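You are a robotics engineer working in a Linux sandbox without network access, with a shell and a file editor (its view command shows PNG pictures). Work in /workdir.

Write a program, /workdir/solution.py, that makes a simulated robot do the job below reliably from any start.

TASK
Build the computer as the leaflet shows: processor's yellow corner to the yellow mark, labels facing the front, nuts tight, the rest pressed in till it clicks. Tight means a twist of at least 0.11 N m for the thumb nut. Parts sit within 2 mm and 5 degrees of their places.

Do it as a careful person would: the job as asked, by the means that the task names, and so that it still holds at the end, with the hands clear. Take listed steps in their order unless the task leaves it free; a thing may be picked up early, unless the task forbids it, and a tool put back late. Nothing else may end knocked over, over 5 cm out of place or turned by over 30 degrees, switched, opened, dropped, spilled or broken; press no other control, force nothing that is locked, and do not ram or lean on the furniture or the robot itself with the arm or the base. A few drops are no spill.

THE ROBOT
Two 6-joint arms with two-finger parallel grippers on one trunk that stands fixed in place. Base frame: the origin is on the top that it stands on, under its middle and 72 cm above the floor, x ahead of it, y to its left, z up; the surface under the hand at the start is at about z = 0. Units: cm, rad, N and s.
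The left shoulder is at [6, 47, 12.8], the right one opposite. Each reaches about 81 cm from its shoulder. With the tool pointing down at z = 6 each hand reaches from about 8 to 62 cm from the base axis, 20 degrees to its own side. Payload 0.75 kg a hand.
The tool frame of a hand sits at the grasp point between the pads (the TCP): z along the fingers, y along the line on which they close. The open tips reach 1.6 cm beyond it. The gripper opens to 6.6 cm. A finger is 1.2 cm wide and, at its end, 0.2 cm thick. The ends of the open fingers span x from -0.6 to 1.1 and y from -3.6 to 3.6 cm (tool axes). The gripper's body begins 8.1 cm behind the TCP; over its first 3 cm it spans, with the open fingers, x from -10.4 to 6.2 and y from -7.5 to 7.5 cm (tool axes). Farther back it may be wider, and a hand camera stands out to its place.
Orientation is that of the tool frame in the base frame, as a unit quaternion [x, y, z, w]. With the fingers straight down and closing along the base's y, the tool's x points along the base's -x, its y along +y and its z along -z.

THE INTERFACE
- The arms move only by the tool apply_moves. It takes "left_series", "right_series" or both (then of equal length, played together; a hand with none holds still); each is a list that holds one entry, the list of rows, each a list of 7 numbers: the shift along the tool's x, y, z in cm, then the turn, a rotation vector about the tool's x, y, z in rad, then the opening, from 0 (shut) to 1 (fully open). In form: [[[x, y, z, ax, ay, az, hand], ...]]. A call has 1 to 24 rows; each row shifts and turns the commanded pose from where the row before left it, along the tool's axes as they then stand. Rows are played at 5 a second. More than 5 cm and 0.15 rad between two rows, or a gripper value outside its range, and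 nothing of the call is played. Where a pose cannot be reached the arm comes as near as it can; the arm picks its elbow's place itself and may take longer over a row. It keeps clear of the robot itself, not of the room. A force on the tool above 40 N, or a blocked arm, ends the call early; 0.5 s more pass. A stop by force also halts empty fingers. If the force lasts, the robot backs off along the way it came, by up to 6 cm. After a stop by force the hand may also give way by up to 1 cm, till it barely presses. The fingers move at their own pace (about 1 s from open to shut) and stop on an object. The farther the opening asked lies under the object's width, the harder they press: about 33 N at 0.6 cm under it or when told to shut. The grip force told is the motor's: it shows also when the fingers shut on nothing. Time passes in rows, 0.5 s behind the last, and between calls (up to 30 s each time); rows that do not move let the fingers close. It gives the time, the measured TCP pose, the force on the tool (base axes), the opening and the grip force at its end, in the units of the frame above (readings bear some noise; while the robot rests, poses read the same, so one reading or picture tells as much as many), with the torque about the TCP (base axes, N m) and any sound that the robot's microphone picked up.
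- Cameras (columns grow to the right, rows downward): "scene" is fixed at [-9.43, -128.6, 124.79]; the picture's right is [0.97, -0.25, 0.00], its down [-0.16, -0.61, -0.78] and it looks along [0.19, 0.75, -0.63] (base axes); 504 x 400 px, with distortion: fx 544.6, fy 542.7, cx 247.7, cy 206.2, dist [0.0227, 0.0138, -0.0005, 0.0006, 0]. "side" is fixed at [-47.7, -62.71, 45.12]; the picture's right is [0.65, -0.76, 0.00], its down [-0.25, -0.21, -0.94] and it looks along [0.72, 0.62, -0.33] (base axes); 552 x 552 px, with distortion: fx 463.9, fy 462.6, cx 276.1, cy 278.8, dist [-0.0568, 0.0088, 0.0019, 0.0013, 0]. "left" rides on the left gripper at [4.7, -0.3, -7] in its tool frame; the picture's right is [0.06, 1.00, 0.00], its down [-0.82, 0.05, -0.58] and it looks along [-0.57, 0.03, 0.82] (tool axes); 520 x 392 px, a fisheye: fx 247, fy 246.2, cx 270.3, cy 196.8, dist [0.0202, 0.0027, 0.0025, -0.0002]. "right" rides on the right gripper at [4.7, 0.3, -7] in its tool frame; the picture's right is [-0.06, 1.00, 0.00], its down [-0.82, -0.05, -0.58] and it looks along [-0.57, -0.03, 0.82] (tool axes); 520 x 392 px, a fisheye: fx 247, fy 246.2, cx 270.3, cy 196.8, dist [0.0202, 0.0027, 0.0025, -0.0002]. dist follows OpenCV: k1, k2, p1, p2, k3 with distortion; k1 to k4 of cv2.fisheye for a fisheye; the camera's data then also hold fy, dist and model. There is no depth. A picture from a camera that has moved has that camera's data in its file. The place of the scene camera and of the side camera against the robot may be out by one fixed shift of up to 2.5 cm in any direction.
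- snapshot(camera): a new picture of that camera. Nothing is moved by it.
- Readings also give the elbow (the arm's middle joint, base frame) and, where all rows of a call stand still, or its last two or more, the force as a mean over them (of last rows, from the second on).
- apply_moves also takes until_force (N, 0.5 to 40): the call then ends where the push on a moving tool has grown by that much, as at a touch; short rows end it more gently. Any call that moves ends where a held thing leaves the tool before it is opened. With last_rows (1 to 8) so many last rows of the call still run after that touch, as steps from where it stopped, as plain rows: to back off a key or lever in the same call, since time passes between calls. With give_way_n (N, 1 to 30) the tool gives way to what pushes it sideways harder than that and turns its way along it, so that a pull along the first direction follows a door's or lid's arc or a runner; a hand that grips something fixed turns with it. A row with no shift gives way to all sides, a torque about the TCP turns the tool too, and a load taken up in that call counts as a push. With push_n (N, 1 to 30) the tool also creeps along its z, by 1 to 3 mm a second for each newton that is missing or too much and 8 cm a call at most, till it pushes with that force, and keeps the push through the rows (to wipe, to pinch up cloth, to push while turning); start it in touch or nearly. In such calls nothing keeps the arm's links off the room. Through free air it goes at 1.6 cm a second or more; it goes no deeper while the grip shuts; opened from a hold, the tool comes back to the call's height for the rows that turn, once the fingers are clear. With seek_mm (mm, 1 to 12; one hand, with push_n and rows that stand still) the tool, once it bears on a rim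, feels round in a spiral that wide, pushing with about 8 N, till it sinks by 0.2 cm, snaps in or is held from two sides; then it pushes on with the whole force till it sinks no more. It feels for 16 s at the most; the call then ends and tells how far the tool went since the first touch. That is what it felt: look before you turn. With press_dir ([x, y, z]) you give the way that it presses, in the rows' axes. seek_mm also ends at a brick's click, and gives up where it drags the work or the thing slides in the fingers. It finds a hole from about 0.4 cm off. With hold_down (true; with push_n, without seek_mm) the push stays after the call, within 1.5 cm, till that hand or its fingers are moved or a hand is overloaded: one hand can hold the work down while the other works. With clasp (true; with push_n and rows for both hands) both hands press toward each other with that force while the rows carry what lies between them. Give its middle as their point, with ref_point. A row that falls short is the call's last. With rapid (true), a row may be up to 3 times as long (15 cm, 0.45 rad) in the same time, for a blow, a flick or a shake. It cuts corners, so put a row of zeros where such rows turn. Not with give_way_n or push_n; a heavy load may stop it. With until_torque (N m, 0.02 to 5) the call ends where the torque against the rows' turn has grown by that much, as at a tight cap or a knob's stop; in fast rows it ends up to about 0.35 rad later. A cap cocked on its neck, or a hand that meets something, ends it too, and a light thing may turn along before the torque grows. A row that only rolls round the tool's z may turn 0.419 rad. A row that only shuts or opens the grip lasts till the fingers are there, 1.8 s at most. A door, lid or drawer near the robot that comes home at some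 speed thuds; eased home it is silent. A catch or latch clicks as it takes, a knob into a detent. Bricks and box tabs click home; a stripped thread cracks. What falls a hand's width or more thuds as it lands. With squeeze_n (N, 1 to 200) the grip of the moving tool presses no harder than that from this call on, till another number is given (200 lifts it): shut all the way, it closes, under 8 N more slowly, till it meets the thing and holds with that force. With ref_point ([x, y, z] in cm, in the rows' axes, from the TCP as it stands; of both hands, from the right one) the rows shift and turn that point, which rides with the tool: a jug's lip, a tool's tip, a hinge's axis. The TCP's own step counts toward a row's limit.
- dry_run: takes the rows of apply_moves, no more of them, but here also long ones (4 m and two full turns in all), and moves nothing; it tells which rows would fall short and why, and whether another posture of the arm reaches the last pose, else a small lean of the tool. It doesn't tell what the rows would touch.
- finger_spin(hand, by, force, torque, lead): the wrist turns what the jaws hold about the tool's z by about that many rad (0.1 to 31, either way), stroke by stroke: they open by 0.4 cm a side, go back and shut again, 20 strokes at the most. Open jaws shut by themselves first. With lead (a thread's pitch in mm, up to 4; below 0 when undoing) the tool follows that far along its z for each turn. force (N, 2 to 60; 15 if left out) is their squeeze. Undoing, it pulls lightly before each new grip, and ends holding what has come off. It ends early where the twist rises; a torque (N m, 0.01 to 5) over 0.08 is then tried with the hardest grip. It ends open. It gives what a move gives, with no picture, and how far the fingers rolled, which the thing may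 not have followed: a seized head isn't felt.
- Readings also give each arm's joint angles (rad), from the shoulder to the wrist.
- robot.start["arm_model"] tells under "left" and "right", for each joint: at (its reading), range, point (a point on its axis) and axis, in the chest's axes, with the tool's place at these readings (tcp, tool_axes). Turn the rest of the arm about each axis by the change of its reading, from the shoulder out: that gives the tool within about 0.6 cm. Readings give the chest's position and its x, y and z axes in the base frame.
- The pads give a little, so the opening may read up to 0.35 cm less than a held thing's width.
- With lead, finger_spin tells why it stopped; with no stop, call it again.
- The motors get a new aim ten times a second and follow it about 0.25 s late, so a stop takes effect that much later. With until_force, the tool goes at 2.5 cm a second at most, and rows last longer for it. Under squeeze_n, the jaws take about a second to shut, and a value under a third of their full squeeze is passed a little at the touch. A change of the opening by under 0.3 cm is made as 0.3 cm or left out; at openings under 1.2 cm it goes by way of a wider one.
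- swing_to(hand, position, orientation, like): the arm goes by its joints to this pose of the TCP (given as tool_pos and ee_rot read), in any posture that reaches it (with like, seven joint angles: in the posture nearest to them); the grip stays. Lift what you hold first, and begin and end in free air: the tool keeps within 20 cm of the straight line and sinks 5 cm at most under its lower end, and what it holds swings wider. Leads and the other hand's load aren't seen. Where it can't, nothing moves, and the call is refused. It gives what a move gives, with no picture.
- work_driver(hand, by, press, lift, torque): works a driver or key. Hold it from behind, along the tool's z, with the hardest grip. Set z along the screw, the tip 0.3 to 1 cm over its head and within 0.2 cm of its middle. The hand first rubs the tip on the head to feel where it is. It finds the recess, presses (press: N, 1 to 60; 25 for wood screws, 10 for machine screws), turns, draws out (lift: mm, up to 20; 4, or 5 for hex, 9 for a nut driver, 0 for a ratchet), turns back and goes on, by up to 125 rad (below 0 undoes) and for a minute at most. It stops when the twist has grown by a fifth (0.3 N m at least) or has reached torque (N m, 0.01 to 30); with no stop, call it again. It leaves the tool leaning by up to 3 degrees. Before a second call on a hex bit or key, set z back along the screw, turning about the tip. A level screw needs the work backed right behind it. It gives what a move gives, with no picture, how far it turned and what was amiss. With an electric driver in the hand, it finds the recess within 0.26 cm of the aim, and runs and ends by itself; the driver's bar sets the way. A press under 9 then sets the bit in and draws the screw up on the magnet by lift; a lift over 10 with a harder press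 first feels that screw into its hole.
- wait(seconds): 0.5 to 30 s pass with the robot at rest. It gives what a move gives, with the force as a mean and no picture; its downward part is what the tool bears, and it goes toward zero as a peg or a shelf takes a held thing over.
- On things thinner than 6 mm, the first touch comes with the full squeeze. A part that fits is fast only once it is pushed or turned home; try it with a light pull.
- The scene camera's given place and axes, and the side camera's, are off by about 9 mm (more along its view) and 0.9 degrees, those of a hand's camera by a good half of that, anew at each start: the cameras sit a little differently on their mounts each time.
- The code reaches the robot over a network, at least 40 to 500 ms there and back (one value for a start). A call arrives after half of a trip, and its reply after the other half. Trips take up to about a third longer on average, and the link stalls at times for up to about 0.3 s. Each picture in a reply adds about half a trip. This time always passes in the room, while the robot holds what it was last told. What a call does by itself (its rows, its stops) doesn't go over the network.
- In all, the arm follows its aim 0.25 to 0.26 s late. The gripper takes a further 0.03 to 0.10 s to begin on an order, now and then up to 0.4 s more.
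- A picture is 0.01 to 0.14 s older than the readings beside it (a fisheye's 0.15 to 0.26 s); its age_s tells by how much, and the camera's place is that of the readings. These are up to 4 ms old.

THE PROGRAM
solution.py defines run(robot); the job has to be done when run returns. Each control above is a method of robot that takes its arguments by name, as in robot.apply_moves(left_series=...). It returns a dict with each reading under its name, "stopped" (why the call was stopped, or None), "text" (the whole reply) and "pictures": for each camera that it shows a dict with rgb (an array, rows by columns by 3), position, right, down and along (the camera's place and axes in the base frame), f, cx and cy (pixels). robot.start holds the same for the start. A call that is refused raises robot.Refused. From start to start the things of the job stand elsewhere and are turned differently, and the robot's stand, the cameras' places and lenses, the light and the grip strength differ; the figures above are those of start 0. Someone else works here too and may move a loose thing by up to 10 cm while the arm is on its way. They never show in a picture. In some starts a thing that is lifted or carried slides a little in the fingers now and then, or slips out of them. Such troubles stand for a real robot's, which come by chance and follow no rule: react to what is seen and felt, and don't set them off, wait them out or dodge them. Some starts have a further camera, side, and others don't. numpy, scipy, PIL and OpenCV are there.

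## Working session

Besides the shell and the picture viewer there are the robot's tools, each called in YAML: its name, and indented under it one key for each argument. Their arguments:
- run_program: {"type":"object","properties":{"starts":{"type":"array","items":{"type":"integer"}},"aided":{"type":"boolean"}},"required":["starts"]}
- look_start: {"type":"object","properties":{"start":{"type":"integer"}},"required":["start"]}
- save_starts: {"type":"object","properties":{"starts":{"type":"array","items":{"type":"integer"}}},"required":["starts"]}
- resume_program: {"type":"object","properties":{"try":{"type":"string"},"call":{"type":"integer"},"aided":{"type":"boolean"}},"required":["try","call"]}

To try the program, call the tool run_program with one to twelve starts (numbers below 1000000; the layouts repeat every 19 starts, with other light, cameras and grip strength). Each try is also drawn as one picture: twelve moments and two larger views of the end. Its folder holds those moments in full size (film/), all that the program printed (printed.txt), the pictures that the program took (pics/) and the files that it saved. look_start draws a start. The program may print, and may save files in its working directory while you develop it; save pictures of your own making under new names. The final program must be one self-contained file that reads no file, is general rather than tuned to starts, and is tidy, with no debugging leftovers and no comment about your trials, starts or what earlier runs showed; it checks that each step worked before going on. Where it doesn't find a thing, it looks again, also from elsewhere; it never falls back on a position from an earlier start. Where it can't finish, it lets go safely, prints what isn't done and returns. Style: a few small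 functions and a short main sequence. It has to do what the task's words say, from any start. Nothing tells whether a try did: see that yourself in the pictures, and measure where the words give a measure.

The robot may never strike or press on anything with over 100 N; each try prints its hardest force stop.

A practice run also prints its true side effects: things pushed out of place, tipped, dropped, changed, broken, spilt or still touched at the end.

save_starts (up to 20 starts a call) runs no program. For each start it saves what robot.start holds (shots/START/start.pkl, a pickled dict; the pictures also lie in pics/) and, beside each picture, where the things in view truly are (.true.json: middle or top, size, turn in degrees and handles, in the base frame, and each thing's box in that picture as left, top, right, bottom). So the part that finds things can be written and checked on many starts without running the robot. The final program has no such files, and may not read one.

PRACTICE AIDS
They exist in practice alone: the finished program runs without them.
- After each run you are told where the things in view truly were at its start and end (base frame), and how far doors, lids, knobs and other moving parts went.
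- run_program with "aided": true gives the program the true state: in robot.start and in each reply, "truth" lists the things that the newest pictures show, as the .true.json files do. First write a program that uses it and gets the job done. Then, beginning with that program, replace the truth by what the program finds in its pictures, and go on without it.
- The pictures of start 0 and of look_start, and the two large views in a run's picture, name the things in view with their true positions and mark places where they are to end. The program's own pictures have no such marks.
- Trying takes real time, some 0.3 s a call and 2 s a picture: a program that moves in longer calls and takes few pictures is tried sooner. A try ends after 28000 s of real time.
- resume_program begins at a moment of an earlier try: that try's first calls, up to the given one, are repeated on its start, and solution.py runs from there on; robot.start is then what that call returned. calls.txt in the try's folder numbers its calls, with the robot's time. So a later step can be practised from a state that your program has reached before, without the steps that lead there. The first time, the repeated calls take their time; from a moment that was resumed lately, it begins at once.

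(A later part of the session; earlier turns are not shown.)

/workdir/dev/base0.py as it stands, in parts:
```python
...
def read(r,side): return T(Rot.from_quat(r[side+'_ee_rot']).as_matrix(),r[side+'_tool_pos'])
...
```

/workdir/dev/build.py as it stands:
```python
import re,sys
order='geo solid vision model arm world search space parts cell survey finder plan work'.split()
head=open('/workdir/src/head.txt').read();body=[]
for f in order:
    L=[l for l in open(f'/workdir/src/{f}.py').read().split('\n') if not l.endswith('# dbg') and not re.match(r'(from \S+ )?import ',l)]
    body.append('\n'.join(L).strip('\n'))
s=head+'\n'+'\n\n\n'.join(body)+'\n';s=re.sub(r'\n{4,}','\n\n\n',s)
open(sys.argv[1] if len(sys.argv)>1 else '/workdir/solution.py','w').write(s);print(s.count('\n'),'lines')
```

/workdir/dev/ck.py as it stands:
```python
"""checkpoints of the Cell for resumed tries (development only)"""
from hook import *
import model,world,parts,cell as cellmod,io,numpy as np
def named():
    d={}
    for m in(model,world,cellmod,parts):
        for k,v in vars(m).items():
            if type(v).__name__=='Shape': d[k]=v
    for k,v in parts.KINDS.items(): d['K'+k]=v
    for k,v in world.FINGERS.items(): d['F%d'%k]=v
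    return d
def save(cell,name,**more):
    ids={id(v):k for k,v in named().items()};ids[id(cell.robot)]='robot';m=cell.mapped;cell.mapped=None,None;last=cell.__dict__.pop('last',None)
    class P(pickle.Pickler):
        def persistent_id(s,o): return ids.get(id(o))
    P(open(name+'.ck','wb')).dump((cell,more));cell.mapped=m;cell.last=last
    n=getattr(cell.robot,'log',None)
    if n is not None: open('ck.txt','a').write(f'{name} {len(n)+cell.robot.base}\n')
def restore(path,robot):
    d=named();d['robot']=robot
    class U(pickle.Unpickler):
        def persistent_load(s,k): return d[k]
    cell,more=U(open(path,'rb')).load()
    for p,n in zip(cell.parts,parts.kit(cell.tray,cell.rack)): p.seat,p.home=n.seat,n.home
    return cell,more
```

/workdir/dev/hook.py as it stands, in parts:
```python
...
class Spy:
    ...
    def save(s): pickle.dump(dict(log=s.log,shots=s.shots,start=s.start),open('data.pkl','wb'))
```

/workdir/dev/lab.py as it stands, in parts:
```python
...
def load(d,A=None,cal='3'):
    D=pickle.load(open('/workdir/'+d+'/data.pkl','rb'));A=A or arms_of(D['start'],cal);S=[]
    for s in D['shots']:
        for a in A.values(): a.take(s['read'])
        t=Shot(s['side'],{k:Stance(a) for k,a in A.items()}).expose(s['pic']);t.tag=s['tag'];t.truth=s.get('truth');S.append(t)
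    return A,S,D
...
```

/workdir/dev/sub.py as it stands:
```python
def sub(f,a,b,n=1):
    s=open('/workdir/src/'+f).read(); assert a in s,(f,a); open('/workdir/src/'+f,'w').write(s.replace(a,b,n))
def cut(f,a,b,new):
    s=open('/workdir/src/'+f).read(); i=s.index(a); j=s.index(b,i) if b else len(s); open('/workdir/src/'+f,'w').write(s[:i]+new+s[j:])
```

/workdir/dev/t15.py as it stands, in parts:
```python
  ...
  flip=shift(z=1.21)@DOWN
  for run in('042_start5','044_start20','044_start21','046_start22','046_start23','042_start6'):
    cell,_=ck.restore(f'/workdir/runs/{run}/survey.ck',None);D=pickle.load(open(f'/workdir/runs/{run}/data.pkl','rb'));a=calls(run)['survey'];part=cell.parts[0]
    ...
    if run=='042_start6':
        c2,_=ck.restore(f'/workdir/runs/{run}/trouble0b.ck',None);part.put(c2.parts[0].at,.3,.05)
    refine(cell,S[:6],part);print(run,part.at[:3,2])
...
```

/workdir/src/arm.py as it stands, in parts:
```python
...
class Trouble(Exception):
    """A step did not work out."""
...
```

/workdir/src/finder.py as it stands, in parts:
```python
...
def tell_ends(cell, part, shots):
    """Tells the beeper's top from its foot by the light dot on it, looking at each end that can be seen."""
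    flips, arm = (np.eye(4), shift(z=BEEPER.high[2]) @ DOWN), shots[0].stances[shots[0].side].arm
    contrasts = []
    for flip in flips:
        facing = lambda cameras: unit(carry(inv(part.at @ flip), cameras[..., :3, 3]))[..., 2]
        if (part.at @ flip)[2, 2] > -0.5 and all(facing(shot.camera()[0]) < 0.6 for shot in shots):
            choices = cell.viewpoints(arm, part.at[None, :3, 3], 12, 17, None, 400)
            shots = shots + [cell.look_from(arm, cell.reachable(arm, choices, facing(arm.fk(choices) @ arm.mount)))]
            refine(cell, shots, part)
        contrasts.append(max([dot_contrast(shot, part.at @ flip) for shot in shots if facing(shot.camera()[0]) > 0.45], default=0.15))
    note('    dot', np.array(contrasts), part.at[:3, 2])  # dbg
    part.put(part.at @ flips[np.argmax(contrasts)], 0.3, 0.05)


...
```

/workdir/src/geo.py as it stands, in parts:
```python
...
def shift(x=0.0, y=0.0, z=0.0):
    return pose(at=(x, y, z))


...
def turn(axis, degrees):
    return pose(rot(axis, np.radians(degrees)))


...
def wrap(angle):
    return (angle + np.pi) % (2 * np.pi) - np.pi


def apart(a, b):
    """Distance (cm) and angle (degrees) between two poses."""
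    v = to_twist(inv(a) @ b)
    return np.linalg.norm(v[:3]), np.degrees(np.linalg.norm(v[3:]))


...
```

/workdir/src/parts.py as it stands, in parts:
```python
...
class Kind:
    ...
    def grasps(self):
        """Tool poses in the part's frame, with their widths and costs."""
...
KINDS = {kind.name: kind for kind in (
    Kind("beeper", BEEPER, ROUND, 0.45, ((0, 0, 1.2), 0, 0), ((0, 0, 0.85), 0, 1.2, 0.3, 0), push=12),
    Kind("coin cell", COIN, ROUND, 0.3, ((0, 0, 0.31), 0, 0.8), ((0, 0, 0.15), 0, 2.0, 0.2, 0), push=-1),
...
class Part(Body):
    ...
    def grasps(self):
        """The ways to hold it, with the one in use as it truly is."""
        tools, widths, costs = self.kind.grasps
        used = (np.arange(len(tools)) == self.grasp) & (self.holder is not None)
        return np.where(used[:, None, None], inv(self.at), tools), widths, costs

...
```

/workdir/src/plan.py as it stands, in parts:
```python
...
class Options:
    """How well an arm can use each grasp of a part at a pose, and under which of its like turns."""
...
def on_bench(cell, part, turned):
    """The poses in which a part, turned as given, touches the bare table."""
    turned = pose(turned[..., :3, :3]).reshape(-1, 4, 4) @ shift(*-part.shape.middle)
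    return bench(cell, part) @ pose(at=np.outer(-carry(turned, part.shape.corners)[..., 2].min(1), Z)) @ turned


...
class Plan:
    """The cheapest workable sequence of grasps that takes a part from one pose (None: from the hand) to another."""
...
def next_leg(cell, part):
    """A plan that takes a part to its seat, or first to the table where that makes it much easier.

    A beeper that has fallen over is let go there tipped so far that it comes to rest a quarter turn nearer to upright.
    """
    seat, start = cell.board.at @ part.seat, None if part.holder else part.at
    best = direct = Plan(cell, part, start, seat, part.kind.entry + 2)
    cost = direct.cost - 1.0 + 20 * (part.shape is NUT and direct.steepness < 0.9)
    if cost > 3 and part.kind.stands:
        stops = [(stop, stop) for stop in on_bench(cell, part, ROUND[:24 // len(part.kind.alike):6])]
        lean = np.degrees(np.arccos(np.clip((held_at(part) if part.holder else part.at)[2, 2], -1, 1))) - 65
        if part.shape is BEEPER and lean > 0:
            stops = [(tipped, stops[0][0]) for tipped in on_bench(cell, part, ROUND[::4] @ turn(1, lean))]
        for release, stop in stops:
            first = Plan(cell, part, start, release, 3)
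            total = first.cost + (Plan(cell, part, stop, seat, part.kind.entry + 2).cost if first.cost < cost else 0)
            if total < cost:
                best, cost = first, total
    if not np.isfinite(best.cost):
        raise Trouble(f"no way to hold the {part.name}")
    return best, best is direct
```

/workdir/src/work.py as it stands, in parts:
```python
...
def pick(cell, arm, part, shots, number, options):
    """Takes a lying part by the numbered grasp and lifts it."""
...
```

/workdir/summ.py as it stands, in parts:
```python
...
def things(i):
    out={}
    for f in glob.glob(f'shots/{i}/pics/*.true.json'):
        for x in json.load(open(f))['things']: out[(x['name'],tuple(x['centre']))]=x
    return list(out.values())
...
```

```bash
cd /workdir; cat summ.py | head -30; ls shots/6 shots/6/pics; python - <<'E'
import json
d=json.load(open('/workdir/shots/6/pics/000_scene.true.json'))
print(type(d), str(d)[:1500])
E
```

```text
import json,pickle,glob,numpy as np
def things(i):
    out={}
    for f in glob.glob(f'shots/{i}/pics/*.true.json'):
        for x in json.load(open(f))['things']: out[(x['name'],tuple(x['centre']))]=x
    return list(out.values())
if __name__=='__main__':
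  for nm in ['mainboard frame','processor','coin cell','heat sink','cooling fan','beeper','network card','graphics card','thumb nut']:
    print('==',nm)
    for i in range(19):
        xs=[x for x in things(i) if x['name']==nm]
        if nm=='thumb nut': xs=[x for x in xs if x['tilt']>3]
        if xs: print(i,'; '.join(f"{x['centre']} y{x['yaw']:.0f} t{x['tilt']} z{x['foot_top_z']}" for x in xs))
  print(set(x['name'] for i in range(19) for x in things(i)))
  for i in range(19):
    print(i,[ (x['name'],x['centre'],x['size'],x['yaw']) for x in things(i) if 'holder' in x['name'] or 'leaf' in x['name']], list(pickle.load(open(f'shots/{i}/start.pkl','rb'))['pictures']))
shots/6:
pics
start.pkl

shots/6/pics:
000_left.json
000_left.png
000_left.true.json
000_right.json
000_right.png
000_right.true.json
000_scene.json
000_scene.png
000_scene.true.json
000_side.json
000_side.png
000_side.true.json
<class 'dict'> {'time_s': 0.0, 'things': [{'name': 'processor', 'centre': [22.3, -24.5, 1.5], 'size': [3.8, 3.8, 0.4], 'yaw': -10.0, 'tilt': 0, 'foot_top_z': [1.3, 1.7], 'box': [224, 251, 240, 263]}, {'name': 'heat sink', 'centre': [20.5, -47.3, 1.7], 'size': [10.8, 7.6, 3.4], 'yaw': -179.0, 'tilt': 0, 'foot_top_z': [0.0, 3.4], 'box': [197, 308, 236, 338]}, {'name': 'thumb nut', 'centre': [28.3, -22.5, 2.6], 'size': [1.8, 1.8, 4.0], 'yaw': -90.0, 'tilt': 0, 'foot_top_z': [0.6, 4.6], 'box': [249, 245, 256, 255]}, {'name': 'thumb nut', 'centre': [28.3, -26.0, 2.6], 'size': [1.8, 1.8, 4.0], 'yaw': -90.0, 'tilt': 0, 'foot_top_z': [0.6, 4.6], 'box': [249, 254, 254, 264]}, {'name': 'thumb nut', 'centre': [28.3, -29.5, 2.6], 'size': [1.8, 1.8, 4.0], 'yaw': -90.0, 'tilt': 0, 'foot_top_z': [0.6, 4.6], 'box': [247, 263, 254, 275]}, {'name': 'thumb nut', 'centre': [26.3, -39.7, 1.5], 'size':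 [1.8, 1.8, 4.0], 'yaw': -125.0, 'tilt': 90, 'foot_top_z': [0.6, 2.4], 'box': [234, 294, 246, 306]}, {'name': 'cooling fan', 'centre': [51.1, -35.3, 0.8], 'size': [5.0, 5.0, 1.5], 'yaw': 138.0, 'tilt': 0, 'foot_top_z': [0.0, 1.5], 'box': [316, 287, 340, 309]}, {'name': 'memory stick', 'centre': [28.0, 27.3, 2.3], 'size': [13.3, 0.6, 3.4], 'yaw': 16.0, 'tilt': 0, 'foot_top_z': [0.6, 4.0], 'box': [248, 140, 284, 151]}, {'name': 'memory stick', 'centre': [29.2, 23.0, 2.3], 'size': [13.3, 0.6, 3.4], 'yaw': 16.0, 'tilt': 0, 'foot_top_z': [0.6, 4.0], 'box': [249, 148, 287, 158]}, {'name': 'graphics card', 'centre': [25.3
```

```bash
cd /workdir; python - <<'E'
from summ import *
for i in range(19):
    T=things(i)
    odd=[(x['name'],x['centre'],x['tilt'],x['foot_top_z']) for x in T if x['tilt']>3]
    b=[(x['centre'],x['size'],x['tilt']) for x in T if x['name']=='beeper']
    print(i,odd,'| beeper',b)
E
```

```text
0 [('network card', [24.3, 41.4, 1.7], 90, [-0.7, 4.1])] | beeper [([14.6, -30.2, 0.6], [1.2, 1.2, 1.2], 0)]
1 [('network card', [47.6, 27.6, 0.6], 90, [-0.8, 1.9])] | beeper [([14.5, -32.9, 0.6], [1.2, 1.2, 1.2], 0)]
2 [('network card', [47.1, 13.7, 0.4], 90, [-1.4, 2.1])] | beeper [([11.7, -31.3, 0.6], [1.2, 1.2, 1.2], 0)]
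3 [('network card', [26.8, 42.2, 1.0], 90, [-0.8, 2.7])] | beeper [([22.6, -38.6, 0.6], [1.2, 1.2, 1.2], 0)]
4 [('network card', [38.0, 36.5, 0.6], 98, [-1.4, 2.7])] | beeper [([49.0, -34.6, 0.6], [1.2, 1.2, 1.2], 0)]
5 [('thumb nut', [33.9, -16.3, 1.5], 90, [0.4, 2.5]), ('network card', [48.5, 41.7, 0.8], 90, [-1.3, 2.9])] | beeper [([17.1, 3.7, 0.6], [1.2, 1.2, 1.2], 0)]
6 [('thumb nut', [26.3, -39.7, 1.5], 90, [0.6, 2.4]), ('network card', [45.4, 24.2, 0.4], 90, [-1.4, 2.1]), ('beeper', [41.8, -37.1, 0.6], 91, [-0.3, 1.4])] | beeper [([41.8, -37.1, 0.6], [1.2, 1.2, 1.2], 91)]
7 [('network card', [21.9, 51.5, 0.4], 90, [-1.4, 2.1])] | beeper [([32.9, -40.9, 0.6], [1.2, 1.2, 1.2], 0)]
8 [('thumb nut', [33.7, -39.0, 1.0], 94, [0.0, 2.1]), ('network card', [25.7, 48.4, 0.4], 90, [-1.4, 2.1])] | beeper [([29.7, -34.7, 1.2], [1.2, 1.2, 1.2], 0)]
9 [('cooling fan', [46.6, -39.1, 1.2], 11, [0.0, 2.4]), ('network card', [47.1, 5.5, 0.4], 90, [-1.4, 2.1])] | beeper [([15.1, 0.1, 0.6], [1.2, 1.2, 1.2], 0)]
10 [('thumb nut', [32.9, -38.1, 1.0], 93, [0.0, 2.1]), ('network card', [28.6, 42.2, 1.0], 90, [-0.8, 2.7])] | beeper [([13.7, -27.8, 0.6], [1.2, 1.2, 1.2], 0)]
11 [('thumb nut', [27.3, -15.7, 1.5], 90, [0.6, 2.4]), ('network card', [30.8, 39.9, 2.9], 32, [-0.2, 6.0])] | beeper [([17.3, -42.0, 0.6], [1.2, 1.2, 1.2], 0)]
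12 [('thumb nut', [34.4, -15.2, 1.5], 90, [0.4, 2.5]), ('network card', [15.8, 19.3, 0.4], 90, [-1.4, 2.1])] | beeper [([52.1, -38.3, 0.6], [1.2, 1.2, 1.2], 0)]
13 [('network card', [27.5, 45.8, 0.5], 94, [-1.4, 2.4])] | beeper [([25.7, -40.8, 0.6], [1.2, 1.2, 1.2], 0)]
14 [('thumb nut', [28.7, -17.2, 1.5], 90, [0.6, 2.4])] | beeper [([16.3, -2.4, 0.6], [1.2, 1.2, 1.2], 0)]
15 [('thumb nut', [25.6, -41.8, 1.5], 90, [0.6, 2.4]), ('network card', [52.8, 23.7, 0.4], 90, [-1.4, 2.1])] | beeper [([5.5, -9.0, 0.6], [1.2, 1.2, 1.2], 0)]
16 [('thumb nut', [28.3, -30.7, 1.5], 90, [0.6, 2.4]), ('network card', [38.8, 29.2, 1.0], 107, [-1.3, 3.4])] | beeper [([44.9, -28.7, 0.6], [1.2, 1.2, 1.2], 0)]
17 [('thumb nut', [34.8, -15.2, 1.5], 90, [0.6, 2.4]), ('thumb nut', [34.4, -30.0, 1.5], 90, [0.6, 2.4]), ('network card', [34.5, 41.4, 2.3], 51, [-0.9, 5.5])] | beeper [([19.1, -23.3, 0.6], [1.2, 1.2, 1.2], 0)]
18 [('thumb nut', [38.2, -41.1, 0.9], 90, [0.0, 1.8]), ('network card', [18.3, 30.3, 0.9], 90, [-1.1, 2.8])] | beeper [([17.1, -7.5, 0.6], [1.2, 1.2, 1.2], 0)]
```

```bash
cd /workdir/dev; cat > e.py <<'E'
from sub import *
sub('plan','''    if not np.isfinite(best.cost):
        raise Trouble(f"no way to hold the {part.name}")''','''    if not np.isfinite(best.cost) and start is not None:
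        best = min((Plan(cell, part, start, stop, 3) for stop in on_bench(cell, part, ROUND[::6] @ start)), key=lambda plan: plan.cost)
    if not np.isfinite(best.cost):
        raise Trouble(f"no way to hold the {part.name}")''')
sub('plan','''or first to the table where that makes it much easier.
''','''or first to a free spot on the table where that makes it much easier.
''')
sub('finder','default=0.15))','default=0.3))')
E
cat sub.py; python e.py; cat > t16.py <<'E'
from t15 import *
run='042_start6'
cell,_=ck.restore(f'/workdir/runs/{run}/trouble0b.ck',None);part=cell.parts[0];flip=shift(z=1.21)@DOWN
a0=part.at
for at in (a0,a0@flip,shift(*a0[:2,3])@shift(x=3)@flip):
  part.put(at,.3,.05)
  for leg in range(4):
    t=time.time();p,final=next_leg(cell,part);n=p.chain[0][1]
    print(round(p.cost,1),final,[a.side for a,_ in p.chain],'goal',p.goal[:3,3],p.goal[:3,2],'tilt',np.degrees(np.arccos(p.steepness)).round(),'pick',(p.pick.at[n]@part.kind.grasps[0][n])[:3,2],round(time.time()-t))
    if final: break
    z=p.goal[2,2]
    part.put(p.goal if abs(z)<.15 else shift(*p.goal[:2,3]) if z>.7 else on_bench(cell,part,turn(1,90))[0],.3,.05)
  print()
E
time python t16.py 2>&1 | cut -c1-300 | head -50
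```

```text
def sub(f,a,b,n=1):
    s=open('/workdir/src/'+f).read(); assert a in s,(f,a); open('/workdir/src/'+f,'w').write(s.replace(a,b,n))
def cut(f,a,b,new):
    s=open('/workdir/src/'+f).read(); i=s.index(a); j=s.index(b,i) if b else len(s); open('/workdir/src/'+f,'w').write(s[:i]+new+s[j:])
Traceback (most recent call last):
  File "/workdir/dev/t16.py", line 8, in <module>
    t=time.time();p,final=next_leg(cell,part);n=p.chain[0][1]
                          ~~~~~~~~^^^^^^^^^^^
  File "/workdir/src/plan.py", line 151, in next_leg
    raise Trouble(f"no way to hold the {part.name}")
arm.Trouble: no way to hold the beeperTraceback (most recent call last):
  File "/workdir/dev/e.py", line 2, in <module>
    sub('plan','''    if not np.isfinite(best.cost):
    ~~~^^^^^^^^^^^^^^^^^^^^^^^^^^^^^^^^^^^^^^^^^^^^^
            raise Trouble(f"no way to hold the {part.name}")''','''    if not np.isfinite(best.cost) and start is not None:
            ^^^^^^^^^^^^^^^^^^^^^^^^^^^^^^^^^^^^^^^^^^^^^^^^^^^^^^^^^^^^^^^^^^^^^^^^^^^^^^^^^^^^^^^^^^^^^^^^^^^^^^^^^^^^^^^
            best = min((Plan(cell, part, start, stop, 3) for stop in on_bench(cell, part, ROUND[::6] @ start)), key=lambda plan: plan.cost)
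            ^^^^^^^^^^^^^^^^^^^^^^^^^^^^^^^^^^^^^^^^^^^^^^^^^^^^^^^^^^^^^^^^^^^^^^^^^^^^^^^^^^^^^^^^^^^^^^^^^^^^^^^^^^^^^^^^^^^^^^^^^^^^^^^
        if not np.isfinite(best.cost):
        ^^^^^^^^^^^^^^^^^^^^^^^^^^^^^^
            raise Trouble(f"no way to hold the {part.name}")''')
            ^^^^^^^^^^^^^^^^^^^^^^^^^^^^^^^^^^^^^^^^^^^^^^^^^^^^
  File "/workdir/dev/sub.py", line 2, in sub
    s=open('/workdir/src/'+f).read(); assert a in s,(f,a); open('/workdir/src/'+f,'w').write(s.replace(a,b,n))
      ~~~~^^^^^^^^^^^^^^^^^^^
FileNotFoundError: [Errno 2] No such file or directory: '/workdir/src/plan'

real	0m5.029s
user	0m5.083s
sys	0m0.220s
```

```bash
cd /workdir/dev; sed -i "s/sub('plan'/sub('plan.py'/; s/sub('finder'/sub('finder.py'/" e.py; python e.py 2>&1 | tail -1; time python t16.py 2>&1 | cut -c1-300 | tail -20
```

```text
3.8 False ['right'] goal [12.6  -0.01  0.6 ] [-1.    0.02  0.06] tilt 24.0 pick [-0.4  -0.1  -0.91] 7
3.3 False ['right'] goal [12.6  -0.01  0.6 ] [-1.    0.02  0.06] tilt 15.0 pick [-0.23 -0.11 -0.97] 9
3.3 False ['right'] goal [12.6  -0.01  0.6 ] [-1.    0.02  0.06] tilt 15.0 pick [-0.23 -0.11 -0.97] 9
3.3 False ['right'] goal [12.6  -0.01  0.6 ] [-1.    0.02  0.06] tilt 15.0 pick [-0.23 -0.11 -0.97] 9

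4.1 False ['right'] goal [12.29 -0.    0.29] [-0.47  0.    0.88] tilt 42.0 pick [-0.4  -0.1  -0.91] 7
1.8 True ['left'] goal [21.09  8.72  2.03] [-0.  0.  1.] tilt 10.0 pick [-0.12  0.12 -0.98] 1

9.8 False ['right'] goal [12.27 -0.47  1.05] [-0.45  0.78 -0.42] tilt 45.0 pick [-0.33 -0.09 -0.94] 6
2.2 False ['right'] goal [12.26 -0.    0.26] [-0.42  0.    0.91] tilt 35.0 pick [-0.5  -0.   -0.87] 9
1.8 True ['left'] goal [21.09  8.72  2.03] [-0.  0.  1.] tilt 10.0 pick [-0.12  0.12 -0.98] 1

real	0m58.369s
user	0m57.805s
sys	0m0.547s
```

```bash
cd /workdir/dev; cat > e.py <<'E'
from sub import *
sub('plan.py','''[2, 2], -1, 1))) - 65''','''[2, 2], -1, 1))) - 60''')
sub('parts.py','''((0, 0, 0.85), 0, 1.2, 0.3, 0), push=12''','''((0, 0, 0.85), 0, 1.2, 0.3, 0), ((0, 0, 0.8), 0, 1.2, 0.1, 1), push=12''')
E
python e.py; sed -i 's/part=cell.parts\[0\];flip/part=cell.parts[0];part.kind=KINDS["beeper"];flip/' t16.py; time python t16.py 2>&1 | cut -c1-300 | tail -20
```

```text
3.1 False ['right'] goal [12.6  -0.01  0.6 ] [-1.    0.02  0.06] tilt 24.0 pick [-0.4  -0.1  -0.91] 14
2.4 False ['right'] goal [12.6  -0.01  0.6 ] [-1.    0.02  0.06] tilt 15.0 pick [-0.23 -0.11 -0.97] 19
2.4 False ['right'] goal [12.6  -0.01  0.6 ] [-1.    0.02  0.06] tilt 15.0 pick [-0.23 -0.11 -0.97] 18
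2.4 False ['right'] goal [12.6  -0.01  0.6 ] [-1.    0.02  0.06] tilt 15.0 pick [-0.23 -0.11 -0.97] 18

3.8 False ['right'] goal [12.33 -0.    0.33] [-0.55  0.    0.84] tilt 37.0 pick [-0.4  -0.1  -0.91] 17
1.8 True ['left'] goal [21.09  8.72  2.03] [-0.  0.  1.] tilt 10.0 pick [-0.12  0.12 -0.98] 2

3.8 False ['right'] goal [12.52 -0.    1.12] [-0.87  0.   -0.5 ] tilt 40.0 pick [-0.33 -0.09 -0.94] 13
1.8 False ['right'] goal [12.3 -0.   0.3] [-0.5   0.    0.87] tilt 40.0 pick [-0.34 -0.   -0.94] 21
1.8 True ['left'] goal [21.09  8.72  2.03] [-0.  0.  1.] tilt 10.0 pick [-0.12  0.12 -0.98] 2

real	2m2.778s
user	1m54.428s
sys	0m8.365s
```

```bash
cd /workdir/dev; cat > e.py <<'E'
from sub import *
sub('plan.py','''        best = min((Plan(cell, part, start, stop, 3) for stop in on_bench(cell, part, ROUND[::6] @ start)), key=lambda plan: plan.cost)
''','''        ways = lambda stop: sum(np.isfinite(Options(cell, arm, part, stop, 4, 0).cost).sum() for arm in cell.arms)
        stops = sorted(on_bench(cell, part, ROUND[::4] @ start), key=ways, reverse=True)
        best = next((plan for stop in stops if np.isfinite((plan := Plan(cell, part, start, stop, 3)).cost)), best)
''')
E
python e.py; sed -i 's/for at in (a0,.*/for at in (a0,):/' t16.py; time python t16.py 2>&1 | cut -c1-300 | tail -20
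```

```text
7.4 False ['right'] goal [11.71  0.53  0.6 ] [ 0.48 -0.88  0.06] tilt 27.0 pick [-0.23 -0.11 -0.97] 16
3.2 False ['left'] goal [12.27 -0.    0.27] [-0.45  0.    0.89] tilt 43.0 pick [-0.26  0.19 -0.95] 19
1.8 True ['left'] goal [21.09  8.72  2.03] [-0.  0.  1.] tilt 10.0 pick [-0.12  0.12 -0.98] 2

real	0m37.033s
user	0m34.745s
sys	0m2.453s
```

```bash
cd /workdir/dev; python build.py; grep -n "note(\|mark(\|dbg" ../solution.py; python -c "
import ast,builtins,sys
src=open('/workdir/solution.py').read();t=ast.parse(src)
import symtable
def walk(s,g):
    for x in s.get_symbols():
        if x.is_global() and x.is_referenced() and x.get_name() not in g and not hasattr(builtins,x.get_name()): print('undefined',x.get_name(),s.get_name())
    for c in s.get_children(): walk(c,g)
ns={};exec(compile(src,'s','exec'),ns);walk(symtable.symtable(src,'s','exec'),ns)
names=[n.id for n in ast.walk(t) if isinstance(n,ast.Name) and isinstance(n.ctx,ast.Load)]+[n.attr for n in ast.walk(t) if isinstance(n,ast.Attribute) and isinstance(n.ctx,ast.Load)]
print('unused',[n.name for n in ast.walk(t) if isinstance(n,(ast.FunctionDef,ast.ClassDef)) and n.name not in names],[k for k in ns if k not in names])
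" | tee /dev/null; cat > chk.py <<'E'
import ast,builtins,symtable,sys
src=open(sys.argv[1] if len(sys.argv)>1 else '/workdir/solution.py').read();t=ast.parse(src)
def walk(s,g):
    for x in s.get_symbols():
        if x.is_global() and x.is_referenced() and x.get_name() not in g and not hasattr(builtins,x.get_name()): print('undefined',x.get_name(),s.get_name())
    for c in s.get_children(): walk(c,g)
ns={};exec(compile(src,'s','exec'),ns);walk(symtable.symtable(src,'s','exec'),ns)
names=[n.id for n in ast.walk(t) if isinstance(n,ast.Name) and isinstance(n.ctx,ast.Load)]+[n.attr for n in ast.walk(t) if isinstance(n,ast.Attribute) and isinstance(n.ctx,ast.Load)]
print('unused',[n.name for n in ast.walk(t) if isinstance(n,(ast.FunctionDef,ast.ClassDef)) and n.name not in names and n.name!='__init__'],[k for k in ns if k not in names])
E
```

```text
2053 lines
undefined i top
undefined name top
undefined looks top
undefined other top
undefined y top
undefined x top
undefined wide top
undefined top top
undefined solid top
undefined a top
undefined b top
undefined sign top
undefined flip top
undefined axis top
undefined z top
undefined cost top
undefined kind top
unused ['wrap', 'run'] ['__builtins__', '__doc__', 'X', 'wrap', 'run']
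```

```bash
cd /workdir/dev; cat ../src/geo.py; grep -n "wrap(\|\bX\b" ../src/*.py; sed -i "s/not hasattr(builtins,x.get_name()): print/not hasattr(builtins,x.get_name()) and s.get_name()!='top': print/" chk.py
```

```text
import contextlib
import functools
import itertools

import cv2
import numpy as np
from scipy.spatial.transform import Rotation

X, Y, Z = np.eye(3)
note = lambda *a, **k: print(*a, **k, file=open('log.txt', 'a'))  # dbg


# ---------------------------------------------------------------- poses (4 x 4 matrices, cm)

def pose(rot=np.eye(3), at=(0, 0, 0)):
    rot, at = np.asarray(rot, float), np.asarray(at, float)
    out = np.zeros(np.broadcast_shapes(rot.shape[:-2], at.shape[:-1]) + (4, 4))
    out[..., :3, :3], out[..., :3, 3], out[..., 3, 3] = rot, at, 1
    return out


def shift(x=0.0, y=0.0, z=0.0):
    return pose(at=(x, y, z))


def rot(axis, angle):
    """Rotation matrices about the coordinate axis 0, 1 or 2."""
    c, s, i, j = np.cos(angle), np.sin(angle), (axis + 1) % 3, (axis + 2) % 3
    out = np.zeros(np.shape(angle) + (3, 3))
    out[..., axis, axis], out[..., i, i], out[..., j, j], out[..., j, i], out[..., i, j] = 1, c, c, s, -s
    return out


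def turn(axis, degrees):
    return pose(rot(axis, np.radians(degrees)))


def inv(m):
    back = np.swapaxes(m[..., :3, :3], -1, -2)
    return pose(back, -(back @ m[..., :3, 3:])[..., 0])


def carry(m, points):
    return np.asarray(points, float) @ np.swapaxes(m[..., :3, :3], -1, -2) + (m[..., None, :3, 3] if m.ndim > 2 else m[:3, 3])


def from_twist(v):
    return pose(cv2.Rodrigues(np.asarray(v[3:6], float))[0], v[:3])


def to_twist(m):
    return np.r_[m[:3, 3], Rotation.from_matrix(m[:3, :3]).as_rotvec()]


def unit(v):
    return v / (np.linalg.norm(v, axis=-1, keepdims=True) + 1e-12)


def wrap(angle):
    return (angle + np.pi) % (2 * np.pi) - np.pi


def apart(a, b):
    """Distance (cm) and angle (degrees) between two poses."""
    v = to_twist(inv(a) @ b)
    return np.linalg.norm(v[:3]), np.degrees(np.linalg.norm(v[3:]))


def heading(m, axis=0):
    return np.degrees(np.arctan2(m[1, axis], m[0, axis]))


class Guess:
    """Six numbers under estimation, with their prior spreads (cm and rad)."""

    def __init__(self, *spread):
        self.value, self.spread = np.zeros(6), np.repeat(spread, 6 // len(spread)).astype(float)


def adjoint(m):
    """Turns a twist in the frame m into one in the base frame."""
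    out = np.kron(np.eye(2), m[:3, :3])
    out[:3, 3:] = np.cross(m[:3, 3], m[:3, :3].T).T
    return out


DOWN = turn(1, 180)
../src/geo.py:9:X, Y, Z = np.eye(3)
../src/geo.py:59:def wrap(angle):
```

```bash
cd /workdir/dev; cat > e.py <<'E'
from sub import *
sub('geo.py','X, Y, Z = np.eye(3)','Y, Z = np.eye(3)[1:]')
cut('geo.py','def wrap(','def apart(','')
E
python e.py; python build.py; python chk.py
```

```text
2049 lines
unused ['run'] ['__builtins__', '__doc__', 'run']
```

run_program:
  starts: [24,26]

```text
start 24: the program ran to its end; ended at 716 s after 340 calls; force stops 0; side effects: none; picture: runs/048_start24/film.png
truly, at the start (base frame, cm): processor middle [27.3, -19.5, 1.5], turned -10.0 degrees; heat sink middle [54.2, -30.0, 1.7], turned 116.0 degrees; thumb nut middle [33.9, -16.3, 1.5], turned -114.0 degrees; thumb nut middle [33.3, -21.0, 2.6], turned -90.0 degrees; thumb nut middle [33.3, -24.5, 2.6], turned -90.0 degrees; thumb nut middle [33.3, -28.0, 2.6], turned -90.0 degrees; cooling fan middle [6.8, -22.0, 0.8], turned -74.0 degrees; memory stick middle [36.5, 33.9, 2.3], turned -5.0 degrees; memory stick middle [36.2, 29.4, 2.3], turned -5.0 degrees; graphics card middle [37.3, 44.0, 4.1], turned -95.0 degrees; network card middle [48.5, 41.7, 0.8], turned 44.0 degrees; disk drive middle [37.3, -32.0, 5.6], turned -90.0 degrees; disk drive middle [41.9, -32.0, 5.6], turned -90.0 degrees; coin cell middle [27.2, -24.3, 1.5], turned -90.0 degrees; beeper middle [17.1, 3.7, 0.6], turned -113.0 degrees; mainboard frame middle [33.8, 4.0, 2.5], turned -90.0 degrees
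truly, at the end (base frame, cm): processor middle [27.3, -19.5, 1.5], turned -10.0 degrees; heat sink middle [54.2, -30.0, 1.7], turned 116.0 degrees; thumb nut middle [33.9, -16.3, 1.5], turned -114.0 degrees; thumb nut middle [33.3, -21.0, 2.6], turned -90.0 degrees; thumb nut middle [33.3, -24.5, 2.6], turned -90.0 degrees; thumb nut middle [33.3, -28.0, 2.6], turned -90.0 degrees; cooling fan middle [6.8, -22.0, 0.8], turned -74.0 degrees; memory stick middle [36.5, 33.9, 2.3], turned -5.0 degrees; memory stick middle [36.2, 29.4, 2.3], turned -5.0 degrees; graphics card middle [37.3, 44.0, 4.1], turned -95.0 degrees; network card middle [48.5, 41.7, 0.8], turned 44.0 degrees; disk drive middle [37.3, -32.0, 5.6], turned -90.0 degrees; disk drive middle [41.9, -32.0, 5.6], turned -90.0 degrees; coin cell middle [10.0, -1.0, 0.2], turned -27.0 degrees; card holder middle [36.7, 36.7, 1.3], turned -95.0 degrees; parts holder middle [34.8, -26.0, 1.3], turned -90.0 degrees
coin cell: trying again, as the coin cell was missed
coin cell: trying again, as the left hand was held up
coin cell: trying again, as the left hand was held up
coin cell: trying again, as no way to hold the coin cell
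coin cell: trying again, as no way to hold the coin cell
coin cell: trying again, as the left hand was held up
coin cell: trying again, as the coin cell was missed
coin cell: trying again, as no way to hold the coin cell
coin cell: trying again, as no way to hold the coin cell
coin cell: trying again, as no way to hold the coin cell
coin cell: trying again, as no way to hold the coin cell
coin cell: trying again, as no way to hold the coin cell
coin cell: trying again, as no way to hold the coin cell
Stopping, as the coin cell could not be built in. Not built in: coin cell, processor, heat sink, thumb nut, thumb nut, thumb nut, thumb nut, fan, memory stick, memory stick, network card, graphics card, drive, drive.

start 26: the program ran to its end; ended at 2884 s after 1601 calls; force stops 0; side effects: none; picture: runs/048_start26/film.png
truly, at the start (base frame, cm): processor middle [28.1, -18.5, 1.5], turned -10.0 degrees; heat sink middle [48.9, -36.8, 1.8], turned -82.0 degrees; thumb nut middle [34.1, -16.4, 2.6], turned -90.0 degrees; thumb nut middle [34.1, -19.9, 2.6], turned -90.0 degrees; thumb nut middle [34.1, -23.4, 2.6], turned -90.0 degrees; thumb nut middle [34.2, -26.9, 2.6], turned -90.0 degrees; cooling fan middle [27.4, -32.3, 1.4], turned -166.0 degrees; memory stick middle [33.0, 29.6, 2.3], turned 3.0 degrees; memory stick middle [33.3, 25.1, 2.3], turned 3.0 degrees; graphics card middle [32.6, 39.7, 4.1], turned -87.0 degrees; network card middle [21.9, 51.5, 0.4], turned 71.0 degrees; disk drive middle [38.2, -30.9, 5.6], turned -90.0 degrees; disk drive middle [42.8, -30.8, 5.6], turned -90.0 degrees; coin cell middle [28.0, -23.3, 1.5], turned -90.0 degrees; beeper middle [32.9, -40.9, 0.6], turned 145.0 degrees; mainboard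 frame middle [33.8, 4.0, 2.5], turned -90.0 degrees
truly, at the end (base frame, cm): processor middle [35.4, 4.5, 2.5], turned -90.0 degrees; heat sink middle [35.5, 4.5, 4.4], turned -90.0 degrees; thumb nut middle [38.4, 9.2, 5.3], turned -164.0 degrees; thumb nut middle [32.4, -0.2, 5.3], turned 104.0 degrees; thumb nut middle [32.4, 9.2, 5.3], turned 33.0 degrees; thumb nut middle [38.4, -0.2, 5.3], turned -16.0 degrees; cooling fan middle [35.5, 4.5, 6.5], turned 0.0 degrees; memory stick middle [26.2, 4.9, 3.9], turned -90.0 degrees; memory stick middle [28.0, 4.9, 3.9], turned -90.0 degrees; graphics card middle [35.7, 14.2, 5.9], turned -90.0 degrees; network card middle [39.4, 18.1, 5.5], turned -90.0 degrees; disk drive middle [29.6, -7.2, 6.6], turned -90.0 degrees; disk drive middle [37.6, -7.2, 6.6], turned -90.0 degrees; coin cell middle [27.1, 16.5, 2.4], turned -130.0 degrees; beeper middle [25.7, 13.5, 2.6], turned 100.0 degrees; card holder middle [32.6, 32.6, 1.3], turned -88.0 degrees
coin cell: trying again, as the coin cell stuck in its holder
processor: trying again, as the processor was missed
network card: trying again, as the left hand was held up
network card: trying again, as the left hand was held up
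network card: trying again, as the left hand was held up
network card: trying again, as the left hand was held up
network card: trying again, as no free way for the right arm
network card: trying again, as the left arm was stopped: stopped in row 24 (left hand): the arm was blocked (upper arm on something outside); the commanded pose is now the measured one
All parts are built in.
```

View /workdir/runs/048_start24/film.png

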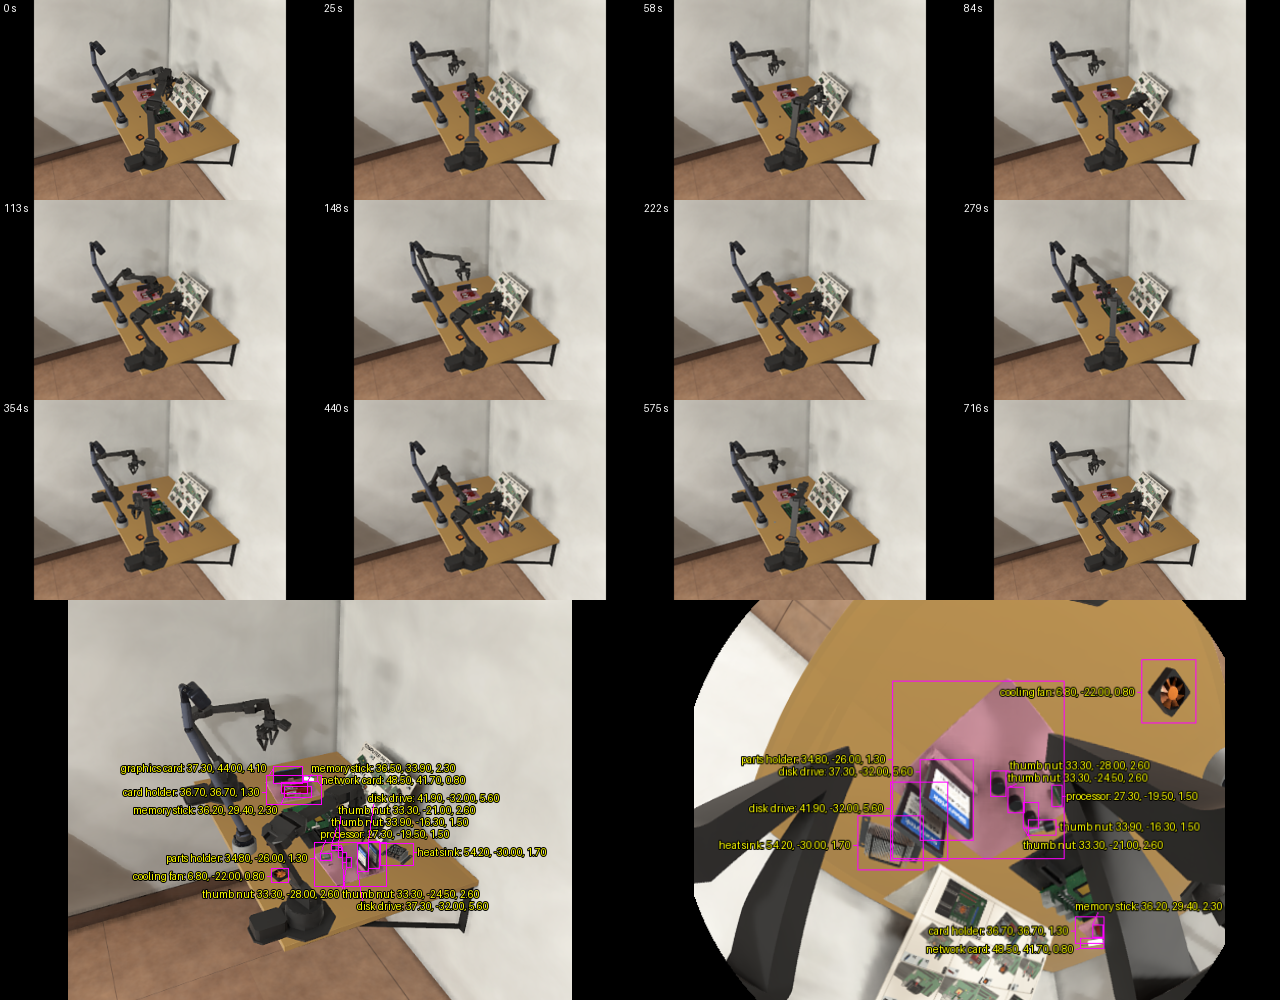

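```bash
cd /workdir/runs/048_start24; ls . | head; ls pics | wc -l; ls pics | tail -70 | tr '\n' ' ' | sed 's/\.json//g; s/\.png//g' | cut -c1-900; sed -n '1,3p;150,156p' calls.txt | cut -c1-250
```

```text
calls.txt
film
film.png
pics
printed.txt
solution.py
144
168_right 168_right 177_right 177_right 193_right 193_right 195_right 195_right 206_right 206_right 210_right 210_right 216_left 216_left 233_left 233_left 237_left 237_left 243_left 243_left 257_right 257_right 260_right 260_right 267_left 267_left 281_right 281_right 284_right 284_right 288_right 288_right 292_right 292_right 295_right 295_right 299_right 299_right 307_left 307_left 323_right 323_right 326_right 326_right 332_left 332_left 347_right 347_right 350_right 350_right 354_right 354_right 358_right 358_right 361_right 361_right 364_right 364_right 367_right 367_right 370_right 370_right 374_right 374_right 378_right 378_right 381_right 381_right 384_right 384_right 
1 4.1 s apply_moves
2 6.8 s apply_moves
3 7.9 s wait
150 333.2 s apply_moves
151 334.4 s apply_moves
152 335.4 s apply_moves
153 336.5 s apply_moves
154 337.6 s apply_moves
155 338.8 s apply_moves
156 344.2 s apply_moves
```

```bash
cd /workdir; cat mont.py; python - <<'E'
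from PIL import Image, ImageDraw
names='168_right 177_right 193_right 195_right 206_right 210_right 216_left 233_left 237_left 243_left 257_right 267_left'.split()
W,H=400,300
im=Image.new('RGB',(4*W,3*H))
for i,n in enumerate(names):
    p=Image.open(f'runs/048_start24/pics/{n}.png').rotate(180).crop((60,40,460,340));ImageDraw.Draw(p).text((4,4),n,fill='red');im.paste(p,(i%4*W,i//4*H))
im.save('tmp/m.png')
E
```

```text
import sys
from PIL import Image
def mont(files,out,cols=3,scale=1.0,rot=True,crop=None):
    ims=[Image.open(f).convert('RGB') for f in files]
    if rot: ims=[im.rotate(180) for im in ims]
    if crop: ims=[im.crop(crop) for im in ims]
    ims=[im.resize((int(im.width*scale),int(im.height*scale)),Image.BICUBIC) for im in ims]
    W=max(i.width for i in ims);H=max(i.height for i in ims)
    cols=min(cols,len(ims))
    m=Image.new('RGB',(W*cols,H*((len(ims)+cols-1)//cols)))
    for i,im in enumerate(ims): m.paste(im,((i%cols)*W,(i//cols)*H))
    m.save(out)
```

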